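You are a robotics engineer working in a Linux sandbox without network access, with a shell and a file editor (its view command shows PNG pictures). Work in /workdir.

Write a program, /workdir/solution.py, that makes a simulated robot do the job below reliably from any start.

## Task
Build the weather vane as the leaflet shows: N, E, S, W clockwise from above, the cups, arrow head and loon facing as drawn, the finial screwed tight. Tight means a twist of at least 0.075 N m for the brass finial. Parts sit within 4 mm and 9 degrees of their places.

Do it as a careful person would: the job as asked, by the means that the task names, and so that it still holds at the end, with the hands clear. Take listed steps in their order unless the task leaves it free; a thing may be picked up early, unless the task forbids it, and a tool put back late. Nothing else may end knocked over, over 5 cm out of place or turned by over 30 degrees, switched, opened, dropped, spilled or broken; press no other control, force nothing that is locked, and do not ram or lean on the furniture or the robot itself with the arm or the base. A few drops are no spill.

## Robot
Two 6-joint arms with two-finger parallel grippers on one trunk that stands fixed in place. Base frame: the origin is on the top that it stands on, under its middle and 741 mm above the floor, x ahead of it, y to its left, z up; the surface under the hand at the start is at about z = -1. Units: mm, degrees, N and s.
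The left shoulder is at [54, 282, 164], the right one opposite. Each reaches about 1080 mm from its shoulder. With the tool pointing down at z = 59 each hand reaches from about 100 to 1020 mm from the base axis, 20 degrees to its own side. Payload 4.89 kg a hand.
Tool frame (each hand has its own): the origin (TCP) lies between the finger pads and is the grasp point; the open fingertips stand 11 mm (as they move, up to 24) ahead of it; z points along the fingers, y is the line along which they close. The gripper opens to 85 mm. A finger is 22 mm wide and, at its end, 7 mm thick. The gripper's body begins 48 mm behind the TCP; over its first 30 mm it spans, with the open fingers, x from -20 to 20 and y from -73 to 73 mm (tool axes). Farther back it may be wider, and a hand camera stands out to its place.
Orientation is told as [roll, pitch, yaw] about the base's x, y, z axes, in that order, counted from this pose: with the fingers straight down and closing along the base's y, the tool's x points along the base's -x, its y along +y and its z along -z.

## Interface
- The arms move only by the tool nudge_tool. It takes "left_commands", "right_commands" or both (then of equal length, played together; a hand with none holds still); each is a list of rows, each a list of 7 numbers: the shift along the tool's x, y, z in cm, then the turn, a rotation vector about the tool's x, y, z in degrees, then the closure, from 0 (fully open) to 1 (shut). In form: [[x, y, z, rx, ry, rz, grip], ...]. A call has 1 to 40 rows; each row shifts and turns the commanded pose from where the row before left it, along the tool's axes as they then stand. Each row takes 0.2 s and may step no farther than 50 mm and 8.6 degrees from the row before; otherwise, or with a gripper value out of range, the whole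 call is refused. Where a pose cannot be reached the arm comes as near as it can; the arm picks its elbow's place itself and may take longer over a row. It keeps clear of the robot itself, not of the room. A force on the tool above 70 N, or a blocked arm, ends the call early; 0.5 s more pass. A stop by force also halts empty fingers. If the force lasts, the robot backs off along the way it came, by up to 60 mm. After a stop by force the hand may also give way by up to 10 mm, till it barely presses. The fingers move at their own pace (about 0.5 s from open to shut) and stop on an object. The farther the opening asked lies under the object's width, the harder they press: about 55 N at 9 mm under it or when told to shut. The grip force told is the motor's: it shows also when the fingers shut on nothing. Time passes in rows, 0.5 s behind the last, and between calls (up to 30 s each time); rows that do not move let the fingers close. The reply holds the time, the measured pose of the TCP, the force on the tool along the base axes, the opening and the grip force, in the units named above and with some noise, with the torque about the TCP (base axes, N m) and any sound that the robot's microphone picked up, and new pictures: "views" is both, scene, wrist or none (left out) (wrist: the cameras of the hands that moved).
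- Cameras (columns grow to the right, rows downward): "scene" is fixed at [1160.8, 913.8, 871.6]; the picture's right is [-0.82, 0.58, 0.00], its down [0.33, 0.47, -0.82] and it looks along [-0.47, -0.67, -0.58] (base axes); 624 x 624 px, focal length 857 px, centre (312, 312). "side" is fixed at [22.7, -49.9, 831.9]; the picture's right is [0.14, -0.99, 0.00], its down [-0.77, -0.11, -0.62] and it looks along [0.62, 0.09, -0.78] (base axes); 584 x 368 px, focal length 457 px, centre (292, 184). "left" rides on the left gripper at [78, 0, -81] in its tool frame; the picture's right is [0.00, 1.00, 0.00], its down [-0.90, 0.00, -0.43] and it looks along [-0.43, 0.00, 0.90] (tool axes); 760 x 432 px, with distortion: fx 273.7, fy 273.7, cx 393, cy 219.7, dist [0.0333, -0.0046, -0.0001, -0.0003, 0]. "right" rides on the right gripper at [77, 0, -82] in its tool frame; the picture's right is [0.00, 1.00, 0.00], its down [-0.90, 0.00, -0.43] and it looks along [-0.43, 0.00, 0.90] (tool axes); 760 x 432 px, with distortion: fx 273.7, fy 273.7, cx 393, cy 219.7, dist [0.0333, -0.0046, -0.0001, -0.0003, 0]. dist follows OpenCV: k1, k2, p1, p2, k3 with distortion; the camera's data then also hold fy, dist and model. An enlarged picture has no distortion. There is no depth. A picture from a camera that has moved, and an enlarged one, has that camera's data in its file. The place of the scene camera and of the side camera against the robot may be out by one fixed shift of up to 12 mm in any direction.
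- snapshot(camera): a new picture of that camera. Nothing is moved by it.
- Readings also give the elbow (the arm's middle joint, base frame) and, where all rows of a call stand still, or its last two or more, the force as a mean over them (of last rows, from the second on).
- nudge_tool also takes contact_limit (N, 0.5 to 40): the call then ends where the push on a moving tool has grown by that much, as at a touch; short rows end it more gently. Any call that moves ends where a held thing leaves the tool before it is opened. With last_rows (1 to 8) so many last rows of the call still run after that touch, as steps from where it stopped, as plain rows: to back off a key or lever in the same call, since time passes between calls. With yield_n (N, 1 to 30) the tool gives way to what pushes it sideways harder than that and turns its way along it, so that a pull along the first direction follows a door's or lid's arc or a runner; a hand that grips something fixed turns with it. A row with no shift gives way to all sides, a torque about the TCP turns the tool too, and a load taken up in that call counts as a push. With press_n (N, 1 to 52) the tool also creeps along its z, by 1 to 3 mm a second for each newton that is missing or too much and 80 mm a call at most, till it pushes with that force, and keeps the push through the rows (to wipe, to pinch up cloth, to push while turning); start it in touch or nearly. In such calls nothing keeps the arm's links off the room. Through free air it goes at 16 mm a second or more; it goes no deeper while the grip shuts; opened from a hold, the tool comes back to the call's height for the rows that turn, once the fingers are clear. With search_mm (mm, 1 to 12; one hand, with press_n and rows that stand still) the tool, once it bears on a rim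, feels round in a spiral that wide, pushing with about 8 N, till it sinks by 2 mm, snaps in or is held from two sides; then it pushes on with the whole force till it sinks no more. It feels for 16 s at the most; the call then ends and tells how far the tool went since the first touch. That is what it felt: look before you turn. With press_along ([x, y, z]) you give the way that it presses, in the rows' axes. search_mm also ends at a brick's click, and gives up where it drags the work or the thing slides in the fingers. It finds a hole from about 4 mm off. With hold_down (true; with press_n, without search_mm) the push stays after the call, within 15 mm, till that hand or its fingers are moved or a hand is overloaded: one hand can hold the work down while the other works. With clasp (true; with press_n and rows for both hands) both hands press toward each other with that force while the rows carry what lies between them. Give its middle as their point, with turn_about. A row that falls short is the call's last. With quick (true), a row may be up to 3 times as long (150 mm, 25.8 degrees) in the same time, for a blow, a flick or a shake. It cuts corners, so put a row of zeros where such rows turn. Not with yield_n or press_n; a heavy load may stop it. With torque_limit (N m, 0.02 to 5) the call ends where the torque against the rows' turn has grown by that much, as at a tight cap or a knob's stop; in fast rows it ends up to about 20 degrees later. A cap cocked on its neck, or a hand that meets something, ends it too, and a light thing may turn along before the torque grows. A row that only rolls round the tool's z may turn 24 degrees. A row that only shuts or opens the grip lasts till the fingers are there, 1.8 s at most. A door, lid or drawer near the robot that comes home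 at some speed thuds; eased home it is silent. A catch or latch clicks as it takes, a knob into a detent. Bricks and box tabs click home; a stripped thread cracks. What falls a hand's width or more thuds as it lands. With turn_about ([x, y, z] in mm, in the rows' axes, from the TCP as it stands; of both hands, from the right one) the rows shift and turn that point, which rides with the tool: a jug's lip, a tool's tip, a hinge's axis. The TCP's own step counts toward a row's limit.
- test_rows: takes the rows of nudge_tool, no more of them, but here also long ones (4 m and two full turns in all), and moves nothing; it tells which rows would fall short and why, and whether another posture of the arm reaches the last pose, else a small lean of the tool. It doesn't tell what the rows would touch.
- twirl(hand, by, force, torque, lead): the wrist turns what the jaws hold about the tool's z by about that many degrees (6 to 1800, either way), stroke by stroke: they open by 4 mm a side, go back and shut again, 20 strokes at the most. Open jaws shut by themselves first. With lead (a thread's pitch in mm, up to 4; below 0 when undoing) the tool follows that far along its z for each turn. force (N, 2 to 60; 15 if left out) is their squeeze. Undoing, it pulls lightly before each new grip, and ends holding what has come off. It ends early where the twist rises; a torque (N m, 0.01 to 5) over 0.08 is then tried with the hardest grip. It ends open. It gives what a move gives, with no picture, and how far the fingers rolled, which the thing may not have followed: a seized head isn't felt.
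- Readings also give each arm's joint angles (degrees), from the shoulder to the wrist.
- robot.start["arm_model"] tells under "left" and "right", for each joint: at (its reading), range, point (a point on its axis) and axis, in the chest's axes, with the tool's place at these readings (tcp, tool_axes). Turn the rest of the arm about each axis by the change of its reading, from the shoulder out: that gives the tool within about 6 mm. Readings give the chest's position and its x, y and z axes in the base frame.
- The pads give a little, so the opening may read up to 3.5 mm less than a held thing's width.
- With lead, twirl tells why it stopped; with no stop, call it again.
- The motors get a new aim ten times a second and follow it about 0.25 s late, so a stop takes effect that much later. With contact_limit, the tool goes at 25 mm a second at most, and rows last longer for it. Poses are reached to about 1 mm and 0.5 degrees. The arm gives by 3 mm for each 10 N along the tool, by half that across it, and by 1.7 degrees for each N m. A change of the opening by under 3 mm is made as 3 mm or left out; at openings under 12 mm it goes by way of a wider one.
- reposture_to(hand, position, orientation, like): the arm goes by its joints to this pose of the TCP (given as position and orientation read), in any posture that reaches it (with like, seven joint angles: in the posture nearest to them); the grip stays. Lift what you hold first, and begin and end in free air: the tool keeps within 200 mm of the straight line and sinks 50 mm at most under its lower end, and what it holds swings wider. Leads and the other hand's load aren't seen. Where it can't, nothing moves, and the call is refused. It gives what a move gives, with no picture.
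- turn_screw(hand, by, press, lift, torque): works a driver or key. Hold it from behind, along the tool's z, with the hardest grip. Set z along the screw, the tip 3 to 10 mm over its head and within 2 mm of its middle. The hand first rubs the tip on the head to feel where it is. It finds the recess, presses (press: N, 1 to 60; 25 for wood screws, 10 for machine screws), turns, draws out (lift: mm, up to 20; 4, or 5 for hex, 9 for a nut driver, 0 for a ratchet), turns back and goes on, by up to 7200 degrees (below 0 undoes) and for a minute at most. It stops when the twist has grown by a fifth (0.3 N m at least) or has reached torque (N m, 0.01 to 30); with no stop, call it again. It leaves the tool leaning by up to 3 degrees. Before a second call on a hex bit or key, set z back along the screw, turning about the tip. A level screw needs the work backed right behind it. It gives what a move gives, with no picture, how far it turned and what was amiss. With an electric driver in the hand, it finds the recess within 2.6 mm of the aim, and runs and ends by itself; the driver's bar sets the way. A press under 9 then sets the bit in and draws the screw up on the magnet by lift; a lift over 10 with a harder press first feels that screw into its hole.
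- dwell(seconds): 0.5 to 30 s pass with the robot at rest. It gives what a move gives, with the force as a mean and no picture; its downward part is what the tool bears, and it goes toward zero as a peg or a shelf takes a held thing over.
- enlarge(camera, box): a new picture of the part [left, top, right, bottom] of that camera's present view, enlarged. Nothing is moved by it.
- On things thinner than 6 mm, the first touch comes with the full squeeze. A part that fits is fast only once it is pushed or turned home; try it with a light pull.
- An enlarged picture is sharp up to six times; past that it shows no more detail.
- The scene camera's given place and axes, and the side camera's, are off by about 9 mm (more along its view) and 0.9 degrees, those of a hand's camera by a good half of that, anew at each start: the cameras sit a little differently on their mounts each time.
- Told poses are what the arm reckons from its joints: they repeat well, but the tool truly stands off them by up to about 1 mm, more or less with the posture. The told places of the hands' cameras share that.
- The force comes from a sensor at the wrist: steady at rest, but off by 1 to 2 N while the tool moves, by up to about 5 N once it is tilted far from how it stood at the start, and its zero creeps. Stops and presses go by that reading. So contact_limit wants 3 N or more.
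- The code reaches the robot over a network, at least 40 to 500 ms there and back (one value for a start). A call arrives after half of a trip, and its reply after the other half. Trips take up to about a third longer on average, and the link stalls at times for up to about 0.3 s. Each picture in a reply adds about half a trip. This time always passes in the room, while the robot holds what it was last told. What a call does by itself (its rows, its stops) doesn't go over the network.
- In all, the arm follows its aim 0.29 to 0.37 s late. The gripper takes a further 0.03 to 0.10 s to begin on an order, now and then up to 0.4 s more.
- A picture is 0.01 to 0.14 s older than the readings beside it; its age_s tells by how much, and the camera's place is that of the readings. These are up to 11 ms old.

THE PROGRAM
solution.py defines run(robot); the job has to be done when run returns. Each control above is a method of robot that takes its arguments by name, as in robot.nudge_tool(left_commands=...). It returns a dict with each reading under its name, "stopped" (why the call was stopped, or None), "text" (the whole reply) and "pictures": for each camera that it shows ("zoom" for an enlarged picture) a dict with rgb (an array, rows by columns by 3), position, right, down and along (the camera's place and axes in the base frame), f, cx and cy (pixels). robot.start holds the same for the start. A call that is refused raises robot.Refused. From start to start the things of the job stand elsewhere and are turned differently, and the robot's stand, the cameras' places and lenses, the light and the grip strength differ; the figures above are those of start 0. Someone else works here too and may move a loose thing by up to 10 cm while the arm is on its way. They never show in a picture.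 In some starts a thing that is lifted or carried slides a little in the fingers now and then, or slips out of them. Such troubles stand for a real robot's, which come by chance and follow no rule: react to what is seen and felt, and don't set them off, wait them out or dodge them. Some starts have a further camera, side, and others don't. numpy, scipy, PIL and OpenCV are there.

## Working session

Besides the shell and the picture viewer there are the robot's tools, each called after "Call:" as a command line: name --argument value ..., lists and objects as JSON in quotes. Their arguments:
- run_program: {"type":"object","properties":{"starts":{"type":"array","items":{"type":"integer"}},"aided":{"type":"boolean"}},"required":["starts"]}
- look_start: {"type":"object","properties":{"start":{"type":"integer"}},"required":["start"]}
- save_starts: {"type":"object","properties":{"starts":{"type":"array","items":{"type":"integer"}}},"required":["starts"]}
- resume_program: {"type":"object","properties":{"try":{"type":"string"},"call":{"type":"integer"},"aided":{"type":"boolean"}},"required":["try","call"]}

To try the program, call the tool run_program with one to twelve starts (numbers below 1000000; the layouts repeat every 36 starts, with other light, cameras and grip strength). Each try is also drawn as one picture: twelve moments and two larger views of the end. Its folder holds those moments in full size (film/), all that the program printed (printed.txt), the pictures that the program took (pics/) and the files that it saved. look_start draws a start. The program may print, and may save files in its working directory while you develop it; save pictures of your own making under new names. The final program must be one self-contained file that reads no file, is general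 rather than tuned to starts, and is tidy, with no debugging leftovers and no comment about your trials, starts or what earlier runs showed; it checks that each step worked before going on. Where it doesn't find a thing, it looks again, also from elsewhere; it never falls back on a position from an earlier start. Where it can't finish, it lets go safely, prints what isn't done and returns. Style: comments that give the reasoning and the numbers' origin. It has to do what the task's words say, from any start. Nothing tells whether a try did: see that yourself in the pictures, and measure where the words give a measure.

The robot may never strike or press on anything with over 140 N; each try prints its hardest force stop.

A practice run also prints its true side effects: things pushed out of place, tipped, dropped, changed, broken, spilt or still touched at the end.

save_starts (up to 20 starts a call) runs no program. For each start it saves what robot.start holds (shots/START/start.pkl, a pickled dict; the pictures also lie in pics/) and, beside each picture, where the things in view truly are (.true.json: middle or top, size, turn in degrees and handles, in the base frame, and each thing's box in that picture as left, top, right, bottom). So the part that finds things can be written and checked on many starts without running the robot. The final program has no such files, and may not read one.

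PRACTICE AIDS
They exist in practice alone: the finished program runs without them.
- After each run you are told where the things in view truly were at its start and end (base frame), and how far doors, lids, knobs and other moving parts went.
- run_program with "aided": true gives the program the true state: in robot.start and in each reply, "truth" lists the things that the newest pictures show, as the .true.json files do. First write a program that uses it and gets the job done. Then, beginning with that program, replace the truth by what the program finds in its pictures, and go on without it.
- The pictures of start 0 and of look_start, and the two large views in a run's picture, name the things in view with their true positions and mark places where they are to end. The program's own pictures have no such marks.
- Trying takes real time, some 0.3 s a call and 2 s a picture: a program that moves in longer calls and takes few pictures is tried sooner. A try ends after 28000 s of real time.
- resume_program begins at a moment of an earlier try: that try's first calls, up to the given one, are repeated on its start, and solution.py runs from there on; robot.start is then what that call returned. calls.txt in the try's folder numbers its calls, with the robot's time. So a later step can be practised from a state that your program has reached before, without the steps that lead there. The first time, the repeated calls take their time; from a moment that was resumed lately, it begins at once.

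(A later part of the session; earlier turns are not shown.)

```bash
cd /workdir && cat src/c_vision.py; cat w/t73.py; cat w/ed.py
```

```text
# ------------------------------------------------------------------------------------------------
# Seeing: a shape's edges are fitted to the edges in enlarged pictures
# ------------------------------------------------------------------------------------------------

def camera_pose(picture):
    """The told pose of a picture's camera: its axes are right, down and along."""
    axes = np.column_stack([picture["right"], picture["down"], picture["along"]])
    matrix = pose(picture["position"])
    matrix[:3, :3] = Rotation.from_matrix(axes).as_matrix()
    return matrix


class View:
    """An enlarged picture (these have no distortion) and the pose of its camera.

    Edges count as matching if they lie within `slack` mm of where they are expected; their
    strength is multiplied by `gain`.
    """

    def __init__(self, picture, mounting_error=np.eye(4), slack=0.45, gain=1.0):
        self.slack, self.gain = slack, gain
        self.rgb = np.asarray(picture["rgb"])
        self.told = camera_pose(picture)
        self.camera = self.told @ mounting_error
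        self.focal = float(picture["f"])
        self.centre = np.array([picture["cx"], picture["cy"]], float) - 0.5
        self.size = np.array(self.rgb.shape[1::-1])
        self._edges = {}

    def pixels(self, points, camera=None):
        local = carry(inverse(self.camera if camera is None else camera), points)
        return self.centre + self.focal * local[..., :2] / np.maximum(local[..., 2:], 1.0)

    def covered(self, shapes):
        """The mask of the pixels that these (shape, pose) pairs cover."""
        mask = np.zeros(self.size[::-1], np.uint8)
        for shape, place in shapes:
            for solid in shape.solids:
                corners = np.clip(self.pixels(carry(place, solid)), -1e4, 1e4).astype(np.int32)
                cv2.fillConvexPoly(mask, cv2.convexHull(corners), 1)
        return mask

    def px_per_mm(self, point):
        return self.focal / max(carry(inverse(self.camera), point)[2], 1.0)

    def edges(self, blur):
        """Colour gradient as strength * (cos, sin) of twice its angle, so that its sign drops out."""
        if blur not in self._edges:
            # The root lifts the faint edges between the faces of black parts.
            image = cv2.GaussianBlur(np.sqrt(self.rgb.astype(np.float32) * 255 + 1000), (0, 0), blur)
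            gx, gy = (cv2.Sobel(image, -1, *order, scale=self.gain * blur / 8) for order in ((1, 0), (0, 1)))
            xx, yy, xy = (gx * gx).sum(2), (gy * gy).sum(2), (gx * gy).sum(2)
            self._edges[blur] = np.dstack([xx - yy, 2 * xy]) / np.sqrt(xx + yy + 1e-3)[..., None]
        return self._edges[blur]


class Outline:
    """The edge points of a placed shape that a view shows, with their pixels and edge normals.

    `screens` are the (shape, pose) pairs of other things that may stand in front of it.
    """

    def __init__(self, view, shape, place, screens=(), camera=None, most=500, framed=True):
        camera = view.camera if camera is None else camera
        eye = carry(inverse(place), camera[:3, 3])
        front1 = ((eye - shape.points) * shape.n1).sum(1) > 0
        front2 = ((eye - shape.points) * shape.n2).sum(1) > 0
        index = np.flatnonzero((front1 != front2) | (shape.sharp & front1))
        stride = 1 + len(index) // most
        index = index[::stride]
        index = index[~shape.hides(shape.points[index], eye)]
        whole = max(len(index), 1)
        world = carry(place, shape.points[index])
        pixels = view.pixels(world, camera)
        shown = ((pixels > 3) & (pixels < view.size - 4)).all(1) | (not framed)
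        for screen, where in screens:
            local = inverse(where)
            shown[shown] = ~screen.hides(carry(local, world[shown]), carry(local, camera[:3, 3]))
        index, world, self.pixels = index[shown], world[shown], pixels[shown]
        run = view.pixels(world + shape.tangents[index] @ place[:3, :3].T, camera) - self.pixels
        stretch = np.linalg.norm(run, axis=1) + 1e-9
        self.points = shape.points[index]
        self.normals = run[:, ::-1] * (1, -1) / stretch[:, None]
        self.doubled = np.column_stack([self.normals[:, 0] ** 2 - self.normals[:, 1] ** 2,
                                        2 * self.normals[:, 0] * self.normals[:, 1]])
        # An edge between two visible faces may have no contrast, so it counts half.
        self.weights = shape.lengths[index] * stretch * np.where(front1[index] == front2[index], 0.5, 1)
        self.length = stride * self.weights.sum() / view.px_per_mm(carry(place, shape.middle))
        self.weights /= self.weights.mean() if len(index) else 1
        self.shown = len(index) / whole

    def profiles(self, view, offsets, blur):
        """Edge strength across each point, at these pixel offsets along its normal."""
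        if not len(self.pixels):
            return np.zeros((0, len(offsets)))
        at = (self.pixels[:, None] + offsets[:, None] * self.normals[:, None]).astype(np.float32)
        sampled = cv2.remap(view.edges(blur), at[..., 0], at[..., 1], cv2.INTER_LINEAR)
        return np.maximum((sampled * self.doubled[:, None]).sum(2), 0)


EDGE = 4.0  # strength that counts as half an edge: grain and wood give under 2, outlines 10 to 40


def adjust(sights, start, spread, reaches):
    """Fit numbers on which poses depend, so that the shapes' edges fall on those in the pictures.

    A sight is (view, shape, screens, poses), where poses(numbers) gives the shape's pose and the
    camera's. `spread` tells how far each number may be from its start, and `reaches` how far
    (mm) edges are sought in each round.
    """
    start, spread = np.asarray(start, float), np.asarray(spread, float)
    numbers = start.copy()
    for reach in reaches:
        found = []
        for view, shape, screens, poses in sights:
            place, camera = poses(numbers)
            outline = Outline(view, shape, place, screens, camera)
            zoom = view.px_per_mm(carry(place, shape.middle))
            span = int(np.clip(2 * max(reach, view.slack / 2) * zoom, 4, 90))
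            profile = outline.profiles(view, np.arange(-span, span + 1.0), 2 if span > 16 else 1)
            before, mid, after = profile[:, :-2], profile[:, 1:-1], profile[:, 2:]
            peak = (mid >= before) & (mid > after)
            offset = np.arange(1 - span, span) + np.where(
                peak, (after - before) / (2 * (2 * mid - before - after) + 1e-6), 0)
            strength = peak * mid ** 2 / (mid ** 2 + EDGE ** 2) * np.minimum(mid / 25, 1) ** 0.3
            found.append((view, poses, outline, offset, strength, zoom))
        for width in (reach, reach * 0.7, reach * 0.5):
            normal, pull = np.diag(1 / spread ** 2), (start - numbers) / spread ** 2
            for view, poses, outline, offset, strength, zoom in found:
                def across(trial):
                    place, camera = poses(trial)
                    moved = view.pixels(carry(place, outline.points), camera) - outline.pixels
                    return (moved * outline.normals).sum(1)

                now = across(numbers)
                slopes = np.column_stack([(across(numbers + 0.01 * way) - now) / 0.01
                                          for way in np.diag(spread)]) / spread
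                sigma = max(width * zoom, view.slack / 3 * zoom, 1.0)
                liking = strength * np.exp(-0.5 * ((offset - now[:, None]) / sigma) ** 2)
                best = np.arange(len(now)), liking.argmax(1)
                # Neighbouring points share their errors, hence the generous 2 px of noise each.
                weight = outline.weights * liking[best] / (4 + sigma ** 2)
                normal += slopes.T @ (slopes * weight[:, None])
                pull += slopes.T @ (weight * (offset[best] - now))
            numbers += np.linalg.solve(normal, pull)
    return numbers


def edges_along(view, shape, place, screens):
    """A placed shape's outline, and how strong the picture's edge is at each of its points."""
    outline = Outline(view, shape, place, screens)
    slack = max(view.slack * view.px_per_mm(carry(place, shape.middle)), 1.0)
    return outline, outline.profiles(view, np.linspace(-slack, slack, 7), 1).max(1)


def agreement(view, shape, place, screens=()):
    """The share (0 to 1) of a placed shape's visible edges that the picture shows too."""
    outline, strength = edges_along(view, shape, place, screens)
    if outline.shown < 0.15:
        return 0.0
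    return float(np.average(strength ** 2 / (strength ** 2 + EDGE ** 2), weights=outline.weights))


def narrowing(first, last=0.3):
    """Reaches that shrink from round to round."""
    return [reach for reach in (15, 12, 10, 8, 6, 4, 3, 2, 1, 0.5, 0.3) if last <= reach <= first]


def refine(sights, shape, place, spread, reaches=narrowing(2), frame=None):
    """The best pose near `place`, and its agreement. Here a sight is (view, screens).

    `spread` holds three shifts and three turns in `frame` (else: the base's axes at the place).
    """
    frame = pose(place[:3, 3]) if frame is None else frame
    local = inverse(frame) @ place

    def moved(numbers):
        return frame @ pose(numbers[:3], numbers[3:]) @ local

    place = moved(adjust([(view, shape, screens, lambda numbers, view=view: (moved(numbers), view.camera))
                          for view, screens in sights], np.zeros(6), np.maximum(spread, 1e-3), reaches))
    return place, np.mean([agreement(view, shape, place, screens) for view, screens in sights])


def evidence(sights, shape, place, score):
    """How many mm of edge a pose explains beyond chance. Agreement alone would favour poses that show few edges."""
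    if place is None:
        return -np.inf
    return (score - 0.35) * sum(Outline(view, shape, place, screens).length for view, screens in sights)


def best_fit(sights, shape, places, spread, reaches=narrowing(2), frame=None):
    return max((refine(sights, shape, place, spread, reaches, frame) for place in places),
               key=lambda fit: evidence(sights, shape, *fit), default=(None, 0.0))


def confirm(sight, shape, places, spread, reaches=narrowing(2)):
    """The best pose near these. One view tells little of a small part's turn, so that must fit clearly better."""
    unturned = best_fit([sight], shape, places, (*spread[:5], 0), reaches)
    free = best_fit([sight], shape, places, spread, reaches)
    return free if free[1] > unturned[1] + (0.04 if shape.radius < 50 else -0.04) else unturned


def candidates(view, shape, rests, spots, known=(), tolerance=2.5, most=3, apart=180):
    """The poses that fit best of all (rest pose, shifted to one of the spots), best first.

    The picture's edges are sorted into eight directions and widened by the tolerance (mm), so
    that a coarse grid of spots and turns is enough. What belongs to the `known` (shape, pose)
    pairs, or lies outside the picture, counts as a poor match. The poses found lie 15 mm, or
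    `apart` degrees, from one another.
    """
    middles = view.pixels(spots + carry(rests[0], shape.middle))
    spots = spots[((middles > 0) & (middles < view.size)).all(1)]
    if not len(spots):
        return []
    edges = view.edges(1)
    strength = np.linalg.norm(edges, axis=2) + 1e-6
    disc = cv2.getStructuringElement(
        cv2.MORPH_ELLIPSE, (2 * int(tolerance * view.px_per_mm(spots.mean(0)) + 0.5) + 1,) * 2)
    taken = cv2.dilate(view.covered(known), disc) > 0
    maps = np.full((8, view.size[1] + 2, view.size[0] + 2), 0.3, np.float32)
    for k, way in enumerate(circle(1, 0, 8)[:, :2].astype(np.float32)):
        match = np.maximum(edges @ way / strength, 0) ** 2 * strength ** 2 / (strength ** 2 + 4 * EDGE ** 2)
        match[taken] = 0
        maps[k, 1:-1, 1:-1] = np.maximum(0.7 * cv2.dilate(match, disc) + 0.3 * match, 0.3 * taken)
    to_camera = inverse(view.camera)
    # Within a cell of 150 mm a shape shows much the same edges.
    cell = np.unique((spots - spots.min(0))[:, :2] // 150, axis=0, return_inverse=True)[1].ravel()
    scores = np.zeros((len(rests), len(spots)), np.float32)
    for inside in (np.flatnonzero(cell == k) for k in range(cell.max() + 1)):
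        centre = spots[inside].mean(0)
        shifts = ((spots[inside] - centre) @ to_camera[:3, :3].T).astype(np.float32)
        for turn, rest in enumerate(rests):
            outline = Outline(view, shape, shifted(rest, centre), most=120, framed=False)
            local = carry(to_camera @ shifted(rest, centre), outline.points).astype(np.float32)
            x, y, depth = (local[:, k] + shifts[:, k, None] for k in range(3))
            depth = np.maximum(depth, 1)
            column, row = (np.clip(view.focal * a / depth + view.centre[k] + 1.5, 0, view.size[k] + 1).astype(int)
                           for k, a in enumerate((x, y)))
            way = np.round(np.arctan2(*outline.doubled.T[::-1]) * 4 / np.pi).astype(int) % 8
            scores[turn, inside] = maps[way, row, column] @ outline.weights / max(len(way), 1)
    found, axes = [], np.array(rests)[:, :3, :3]
    for _ in range(most):
        turn, spot = np.unravel_index(scores.argmax(), scores.shape)
        found.append((scores[turn, spot], shifted(rests[turn], spots[spot])))
        alike = (axes * axes[turn]).sum((1, 2)) > 2 * np.cos(np.radians(apart)) + 0.999
        scores[np.ix_(alike, np.linalg.norm(spots - spots[spot], axis=1) < 15)] = 0
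    return found


def strangers(view, area, reach, known):
    """The spots where something stands out that isn't among the known (shape, pose) pairs.

    They lie within the reach (x, y) of a frame that is level with the board and turned like it.
    """
    def morph(image, how, *size):
        return cv2.morphologyEx(image.astype(np.uint8), how, np.ones(size), borderValue=0)

    x, y = (np.arange(-side - 30, side + 31, 1.5) for side in reach)
    offsets = np.stack(np.broadcast_arrays(x, y[:, None], 0), -1)
    columns, rows = np.moveaxis(view.pixels(carry(area, offsets)).astype(np.float32), -1, 0)
    from_above = cv2.remap(view.rgb, columns, rows, cv2.INTER_LINEAR)
    hidden = cv2.remap(view.covered(known), columns, rows, cv2.INTER_NEAREST, borderValue=1)
    contrast = np.linalg.norm(cv2.morphologyEx(from_above, cv2.MORPH_GRADIENT, np.ones((3, 3))), axis=2)
    contrast[morph(hidden, cv2.MORPH_DILATE, 7, 7) > 0] = 0
    # Grain and shadows change by under 40 levels in 3 mm, a part's edges by about 100. So do the
    # edges of board and table, but these run straight on for 70 mm and more.
    wide = morph(contrast > 30, cv2.MORPH_DILATE, 3, 3)
    contrast[(morph(wide, cv2.MORPH_OPEN, 1, 45) | morph(wide, cv2.MORPH_OPEN, 45, 1)) > 0] = 0
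    bodies = morph(morph(contrast > 45, cv2.MORPH_CLOSE, 15, 15), cv2.MORPH_OPEN, 7, 7)
    middles = [offsets[round(row), round(column)] for column, row in cv2.connectedComponentsWithStats(bodies)[3][1:]]
    return [carry(area, middle) for middle in middles if (np.abs(middle[:2]) < reach).all()]


def turns_of(shape, rest, fold, tolerance=2.5):
    """A rest pose turned about the vertical, in steps that move no point by over twice the tolerance."""
    fold = fold if abs(rest[2, 2]) > 0.99 else 1
    if fold == 0:
        return [rest]
    radius = np.linalg.norm(carry(rest, shape.corners)[:, :2], axis=1).max()
    count = int(np.ceil(np.pi * radius / tolerance / fold))
    return [spin(360 * k / fold / count) @ rest for k in range(count)]
from t20 import *
import os,time
from dev import _fmt
D={x.name:x for x in designs()}; ST={n:s for n,_,s in steps()}
def tipped(level,r):
    return [level@pose(r*unit(w+1e-9))@pose(turn=np.cross(UP,w))@pose(-r*unit(w+1e-9)) for w in grid(np.eye(4),(-15,16),(-15,16),2.5) if np.linalg.norm(w)<18]
def eul(F,p,s): c=inverse(F)@p; return '(%4.1f|%5.1f %5.1f %4.1f)'%(c[2,3]-80*s,*Rotation.from_matrix(c[:3,:3]).as_euler('xyz',True))
for run in sys.argv[1:]:
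  for d in sorted(glob.glob(f'/workdir/runs/{run}*')):
    if not os.path.exists(d+'/state03.pkl'): continue
    st=pickle.load(open(d+'/state03.pkl','rb')); s=st['scale']; F=st['foot']; print(d[-12:])
    L=open(d+'/log.txt').read().split('\n'); seated=[]; name=None; held=False; new=None; gap=6
    for l in L:
        m=re.match(r'plan (.*) (left|right) tilts',l)
        if m: name,side=m[1],m[2]; held=True
        if name=='sleeve': break
        if name not in list('NESW'): continue
        if l.startswith('  down -1.5'):
            held=False
            if name not in seated: seated.append(name)
        m=re.match(r'  track (\S+) (\S+) .*#(\d+)',l)
        if not m: continue
        V,p=getview(d,int(m[3])); tool=V.told@inverse(st['mount'][side=='left']); scr=[(fingers_shape(6 if held else 18),tool)]
        if m[1]=='foot': F=p[-1]
        scr.append((Shape(foot_solids(),scale=s,step=20),F))
        if m[1]=='cross':
            t0=time.process_time()
            sh=Shape(D['cross'].solids+[carry(ST[n],x) for n in seated for x in D[n].solids],D['cross'].rims,s)
            lev=F@pose((0,0,80*s)); o=lev[:3,3]
            found=candidates(V,sh,[shifted(q,-o) for q in tipped(lev,14.5*s)],o[None],scr[:1],2,4,4)
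            fits=[refine([(V,scr)],sh,q,ON_MAST,narrowing(3)) for _,q in found]
            ev=[evidence([(V,scr)],sh,*f) for f in fits]; k=int(np.argmax(ev)); new=fits[k][0]
            alt=max([(e,f[1]) for e,f in zip(ev,fits) if distance(f[0],new)[1]>2.5],default=(0,0))
            print(' ',name,'held' if held else 'done','old',m[2],eul(F,p[-1],s),'new %.2f'%fits[k][1],eul(F,new,s),'rank',k,'alt %.2f'%alt[1],'%.1fs'%(time.process_time()-t0),m[3])
        elif m[1]==name:
            sh=Shape(D[name].solids,D[name].rims,s); seat=shifted(ST[name],(s-1)*ST[name][:3,3])
            q,sc=confirm((V,scr+[(Shape(D['cross'].solids,scale=s,step=20),new)]),sh,[new@seat],IN_SEAT)
            print('      letter old',m[2],'new %.2f'%sc,_fmt(inverse(new@seat)@q))
def sub(p,*pairs):
    p='/workdir/src/'+p
    s=open(p).read()
    for a,b in pairs:
        assert s.count(a)==1,(p,a,s.count(a))
        s=s.replace(a,b)
    open(p,'w').write(s)
def cut(p,a,b,new):
    p='/workdir/src/'+p
    s=open(p).read(); assert s.count(a)==1,(a,s.count(a))
    i=s.index(a); j=s.index(b,i) if b else len(s)
    open(p,'w').write(s[:i]+new+s[j:])
```

```bash
cd /workdir && cat src/a_geometry.py; cat src/z_dev.py; cat build.py
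```

```text
from dataclasses import dataclass
from functools import cached_property, lru_cache, reduce
from itertools import chain, islice, product, takewhile

import cv2
import numpy as np
from scipy.spatial import ConvexHull, cKDTree
from scipy.spatial.distance import cdist
from scipy.spatial.transform import Rotation

UP = np.array([0.0, 0.0, 1.0])


# ------------------------------------------------------------------------------------------------
# Poses: 4 x 4 matrices, in mm and degrees
# ------------------------------------------------------------------------------------------------

def pose(position=(0, 0, 0), turn=(0, 0, 0)):
    """A pose from a position and a rotation vector."""
    matrix = np.eye(4)
    matrix[:3, :3] = cv2.Rodrigues(np.radians(np.asarray(turn, float)))[0]
    matrix[:3, 3] = position
    return matrix


def spin(yaw):
    return pose(turn=(0, 0, yaw))


def shifted(matrix, by):
    """The same pose, moved along the base's axes."""
    return pose(by) @ matrix


def inverse(matrix):
    return np.linalg.inv(matrix)


def carry(matrix, points):
    return np.asarray(points, float) @ matrix[:3, :3].T + matrix[:3, 3]


def turn_of(matrix):
    return Rotation.from_matrix(matrix[:3, :3]).as_rotvec(degrees=True)


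def yaw_of(matrix):
    return np.degrees(np.arctan2(matrix[1, 0], matrix[0, 0]))


def angle_between(a, b):
    return np.degrees(np.arctan2(np.linalg.norm(np.cross(a, b)), np.dot(a, b)))


def unit(vector):
    return vector / np.linalg.norm(vector)


def wrap(angle, period=360.0):
    return (angle + period / 2) % period - period / 2


# ------------------------------------------------------------------------------------------------
# Shapes: unions of convex solids, each given by its corner points
# ------------------------------------------------------------------------------------------------

def box(x, y, z):
    """Each extent is a (from, to) pair, or a width about zero."""
    x, y, z = [(-e / 2, e / 2) if np.isscalar(e) else e for e in (x, y, z)]
    return np.array([(a, b, c) for a in x for b in y for c in z], float)


def circle(radius, z, sides=36):
    angle = np.arange(sides) * 2 * np.pi / sides
    return np.column_stack([radius * np.cos(angle), radius * np.sin(angle), np.full(sides, z)])


def square(side, z):
    return np.array([(a * side / 2, b * side / 2, z) for a, b in ((1, 1), (-1, 1), (-1, -1), (1, -1))])


def turned(*profile, sides=36):
    """A solid of revolution about z, from (radius, height) pairs."""
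    return np.vstack([circle(radius, z, sides) for radius, z in profile])


def plate(outline, thickness):
    """An upright plate from its (x, z) outline."""
    return np.array([(x, y, z) for x, z in outline for y in (-thickness / 2, thickness / 2)], float)


class Shape:
    """Convex solids, with sample points on every edge that a picture may show.

    `rims` are the outlines of holes, as (points, normal of the face that they lie on).
    """

    def __init__(self, solids, rims=(), scale=1.0, step=1.5):
        self.solids = [np.asarray(solid) * scale for solid in solids]
        self.planes, edges = [], []
        for solid in self.solids:
            hull = ConvexHull(solid)
            self.planes.append(np.unique(hull.equations.round(5), axis=0))
            for face, (corners, others) in enumerate(zip(hull.simplices, hull.neighbors)):
                for k, other in enumerate(others):
                    n1, n2 = hull.equations[face, :3], hull.equations[other, :3]
                    if other > face and n1 @ n2 < 0.9999:
                        edges.append((*solid[np.delete(corners, k)], n1, n2, 0))
        for points, normal in rims:
            points = np.asarray(points) * scale
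            edges += [(a, b, normal, normal, 1) for a, b in zip(points, np.roll(points, 1, 0))]
        a, b, n1, n2, rim = (np.array(column, float) for column in zip(*edges))
        length = np.linalg.norm(b - a, axis=1)
        count = np.maximum(1, np.round(length / step)).astype(int)
        edge = np.repeat(np.arange(len(a)), count)
        along = (np.concatenate([np.arange(n) for n in count]) + 0.5) / count[edge]
        points = a[edge] + along[:, None] * (b - a)[edge]
        n1, n2, rim = n1[edge], n2[edge], rim[edge] > 0
        # Where solids overlap, an edge is real only if one or three of the four quarters round it
        # are filled; with two it lies in a flat face, with four it is buried.
        sharp = ((n1 * n2).sum(1) < 0.93) & ~rim
        out, across = n1 + n2, n1 - n2
        out /= np.linalg.norm(out, axis=1, keepdims=True)
        across /= np.linalg.norm(across, axis=1, keepdims=True) + 1e-9
        filled = sum(self.depth(points + 0.1 * way) > 0 for way in (out, -out, across, -across))
        keep = ~sharp | (filled % 2 == 1)
        self.points, self.n1, self.n2 = points[keep], n1[keep], n2[keep]
        self.tangents = ((b - a) / length[:, None])[edge][keep]
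        self.lengths = (length / count)[edge][keep]
        self.sharp = (sharp | rim)[keep]
        self.corners = np.vstack(self.solids)
        self.middle = (self.corners.min(0) + self.corners.max(0)) / 2
        self.radius = np.linalg.norm(self.corners - self.middle, axis=1).max()

    @cached_property
    def skin(self):
        """Points all over the solids' faces, one for each 2 mm cube."""
        points = [self.points]
        for solid in self.solids:
            for triangle in solid[ConvexHull(solid).simplices]:
                n = int(np.ptp(triangle, axis=0).max() / 4) + 1
                shares = [(i, j, n - i - j) for i in range(n + 1) for j in range(n + 1 - i)]
                points.append(np.array(shares) @ triangle / n)
        points = np.vstack(points)
        return points[np.unique((points / 2).round(), axis=0, return_index=True)[1]]

    def lying(self, side):
        """Its pose on the level 0 with this direction pointing down, and its middle over the origin."""
        axis = np.cross(UP, side) + (0, 1e-9, 0)
        axes = pose(turn=unit(axis) * angle_between(side, -UP))
        return shifted(axes, -np.r_[carry(axes, self.middle)[:2], carry(axes, self.corners)[:, 2].min()])

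    def stable_sides(self):
        """The directions of the hull's faces on which it is likely to rest: those that bring its weight low."""
        planes, weight = ConvexHull(self.corners).equations, self.skin.mean(0)
        heights = -(planes[:, :3] @ weight + planes[:, 3])
        plumb = weight + planes[:, :3] * heights[:, None]
        is_inside = (plumb @ planes[:, :3].T + planes[:, 3]).max(1) < 0.05
        return [planes[k, :3] for k in heights.argsort() if is_inside[k] and heights[k] < 2 * heights.min()]

    def depth(self, points):
        """How far inside the shape each point lies; outside, minus a lower bound of its distance."""
        return -np.min([(points @ p[:, :3].T + p[:, 3]).max(1) for p in self.planes], axis=0)

    def hides(self, points, eye):
        """Which of the points the shape hides from the eye (all in the shape's frame)."""
        hidden = np.zeros(len(points), bool)
        for planes in self.planes:
            at_point = points @ planes[:, :3].T + planes[:, 3] + 0.08
            at_eye = planes[:, :3] @ eye + planes[:, 3] + 0.08
            with np.errstate(divide="ignore", invalid="ignore"):
                cut = at_point / (at_point - at_eye)
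            enter = np.where(at_point > at_eye, cut, 0).max(1)
            leave = np.where(at_point < at_eye, cut, 1).min(1)
            hidden |= enter < leave
        return hidden
import pickle, time as _time
_n=[0]; _t0=_time.time()
def _fmt(a):
    if isinstance(a,np.ndarray) and a.shape==(4,4):
        return '(%.1f %.1f %.1f |%.1f %.1f %.1f)'%(*a[:3,3],*Rotation.from_matrix(a[:3,:3]).as_euler('xyz',True))
    if isinstance(a,np.ndarray): return str(np.round(a,2).tolist())
    if isinstance(a,float): return '%.2f'%a
    if isinstance(a,(list,tuple)): return '['+' '.join(_fmt(x) for x in a)+']'
    return str(a)
def log(*args):
    views=[a for a in args if isinstance(a,View)]; shapes=[a for a in args if isinstance(a,Shape)]
    poses=[a for a in args if isinstance(a,np.ndarray) and a.shape==(4,4)]
    k=next((i for i,a in enumerate(args) if isinstance(a,Shape)),len(args))
    text=' '.join(_fmt(a) for a in args[:k] if not isinstance(a,View))
    if views:
        _n[0]+=1; text+=' #%d'%_n[0]
        v=views[0]; im=(255*(v.rgb[:,:,::-1]/255.)**0.75).astype('u1').copy()
        for sh,p in zip(shapes,poses[-len(shapes):]):
            for q in Outline(v,sh,p,most=1500).pixels: cv2.circle(im,tuple(int(x) for x in np.round(q*8)),7,(0,255,0),-1,cv2.LINE_AA,3)
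        cv2.putText(im,'%d '%_n[0]+text[:40],(3,18),0,.6,(255,0,255),2)
        cv2.imwrite('v%03d.jpg'%_n[0],im)
        pickle.dump(({k:x for k,x in v.__dict__.items() if k!='_edges'},poses),open('v%03d.pkl'%_n[0],'wb'))
    with open('log.txt','a') as f: f.write(text+'\n')
def _plain(a):
    if isinstance(a,View): return {k:x for k,x in a.__dict__.items() if k!='_edges'}
    if isinstance(a,(list,tuple)): return [_plain(x) for x in a]
    return a
def dump(name,*args):
    import os
    while os.path.exists(name+'.pkl'): name+='_'
    pickle.dump(_plain(args),open(name+'.pkl','wb'))
_calls=[0]
def snap(job,tag=''):
    st=dict(scale=job.scale,board=job.board,foot=job.foot.place,leaflet=job.leaflet.place,home=job.leaflet_home,worker=job.worker.name,more=[(p.seat,p.last_seen) for p in job.parts],
        loads=[a.load and (job.parts.index(a.load.part),a.load.held,a.load.pinch) for a in job.arms],gaps=[a.gap for a in job.arms],gains=[a.gain for a in job.arms],
        parts=[(p.place,p.seated,p.stand.place if p.stand else None) for p in job.parts],
        arms=[(a.mounting_error,a.opening,a.tool) for a in job.arms],calls=_calls[0],
        start={k:v for k,v in job.robot.start.items() if k in('arm_model','chest position')},lens=[a.lens for a in job.arms],mount=[a.mount for a in job.arms],scene=job.scene and (job.scene.lens,job.scene.mounting_error))
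    pickle.dump(st,open('state%02d%s.pkl'%(sum(p.seated for p in job.parts),tag),'wb'))
    log('== call',_calls[0],'t',_calls[-1],'cpu',_time.process_time(),'wall',_time.time()-_t0)
def restore(job,st):
    job.scale=s=st['scale']; job.board=st['board']; job.leaflet_home=st['home']; job.worker=getattr(job,st.get('worker','right'))
    job.foot=Thing('foot',Shape(foot_solids(),scale=s,step=2),st['foot'],4); job.leaflet=Thing('leaflet',Shape(leaflet_solids(),step=6),st['leaflet'])
    job.parts=[]
    if st.get('scene'): job.scene.lens,job.scene.mounting_error=st['scene']; job.scene.mount=camera_pose(job.scene.lens)
    else: job.scene=None
    for d,(_,c,seat) in zip(designs(),steps()): job.parts.append(Part(d,s,next(t for t in (job.foot,*job.parts) if t.name==c),seat))
    for p,(a,b) in zip(job.parts,st.get('more',[])): p.seat,p.last_seen=a,b
    for a,g in zip(job.arms,st.get('gains',[])): a.gain=g
    for a,l in zip(job.arms,st.get('loads',[])): a.load=l and Load(job.parts[l[0]],*l[1:])
    for p,(a,b,c) in zip(job.parts,st['parts']):
        p.place,p.seated=a,b
        if p.stand: p.stand.place=c
    for a,(m,o,t),l,mo in zip(job.arms,st['arms'],st['lens'],st['mount']): a.mounting_error,a.opening,a.lens,a.mount=m,o,l,mo
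class _Counting:
    def __init__(s,robot): s._r=robot; s.start=robot.start; s.Refused=robot.Refused
    def __getattr__(s,name):
        f=getattr(s._r,name)
        def g(**k):
            r=f(**k); _calls[:]=[_calls[0]+1,r.get('time_s',_calls[-1])]
            for key in r:
                if 'sound' in key or 'heard' in key or 'microph' in key: log('!! sound',key,r[key])
            return r
        return g
_run=run
RESUME=None
#RESUME_HERE
def run(robot):
    if not RESUME: return _run(_Counting(robot))
    st=pickle.loads(RESUME); _calls[:]=[st['calls'],0]
    r=_Counting(robot); r.start=dict(robot.start); r.start.update(st['start']); r.start['pictures']={'right':st['lens'][0],'left':st['lens'][1],'scene':st['lens'][1]}
    job=Job(r); restore(job,st); _n[0]=100
    resumed(job)
def resumed(job):
    job.prepare=lambda: job.take_stock()
    job.run()
import sys,glob,re
dev='final' not in sys.argv
out=''
for f in sorted(glob.glob('/workdir/src/[a-y]_*.py')):
    out+=open(f).read()
if dev:
    try: out+='\n\n'+open('/workdir/src/z_dev.py').read()
    except FileNotFoundError: pass
    if len(sys.argv)>2:
        import pickle,numpy as np
        f=glob.glob(f'/workdir/runs/{sys.argv[1]}*')[0]+f'/state{sys.argv[2]}.pkl'
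        st=pickle.load(open(f,'rb'))
        for l in st['lens']+([st['scene'][0]] if st.get('scene') else []): l['rgb']=np.zeros((*l['rgb'].shape[:2],0),'u1')
        out=out.replace('#RESUME_HERE','RESUME=%r'%pickle.dumps(st)); print('resume at call',st['calls'],f)
        if len(sys.argv)>3: out+=open(sys.argv[3]).read()
else:
    out=''.join(l for l in out.splitlines(True) if not l.rstrip().endswith('# dev'))
open('/workdir/solution.py','w').write(out)
compile(out,'solution.py','exec'); print(len(out.splitlines()),'lines', 'dev' if dev else 'final')
```

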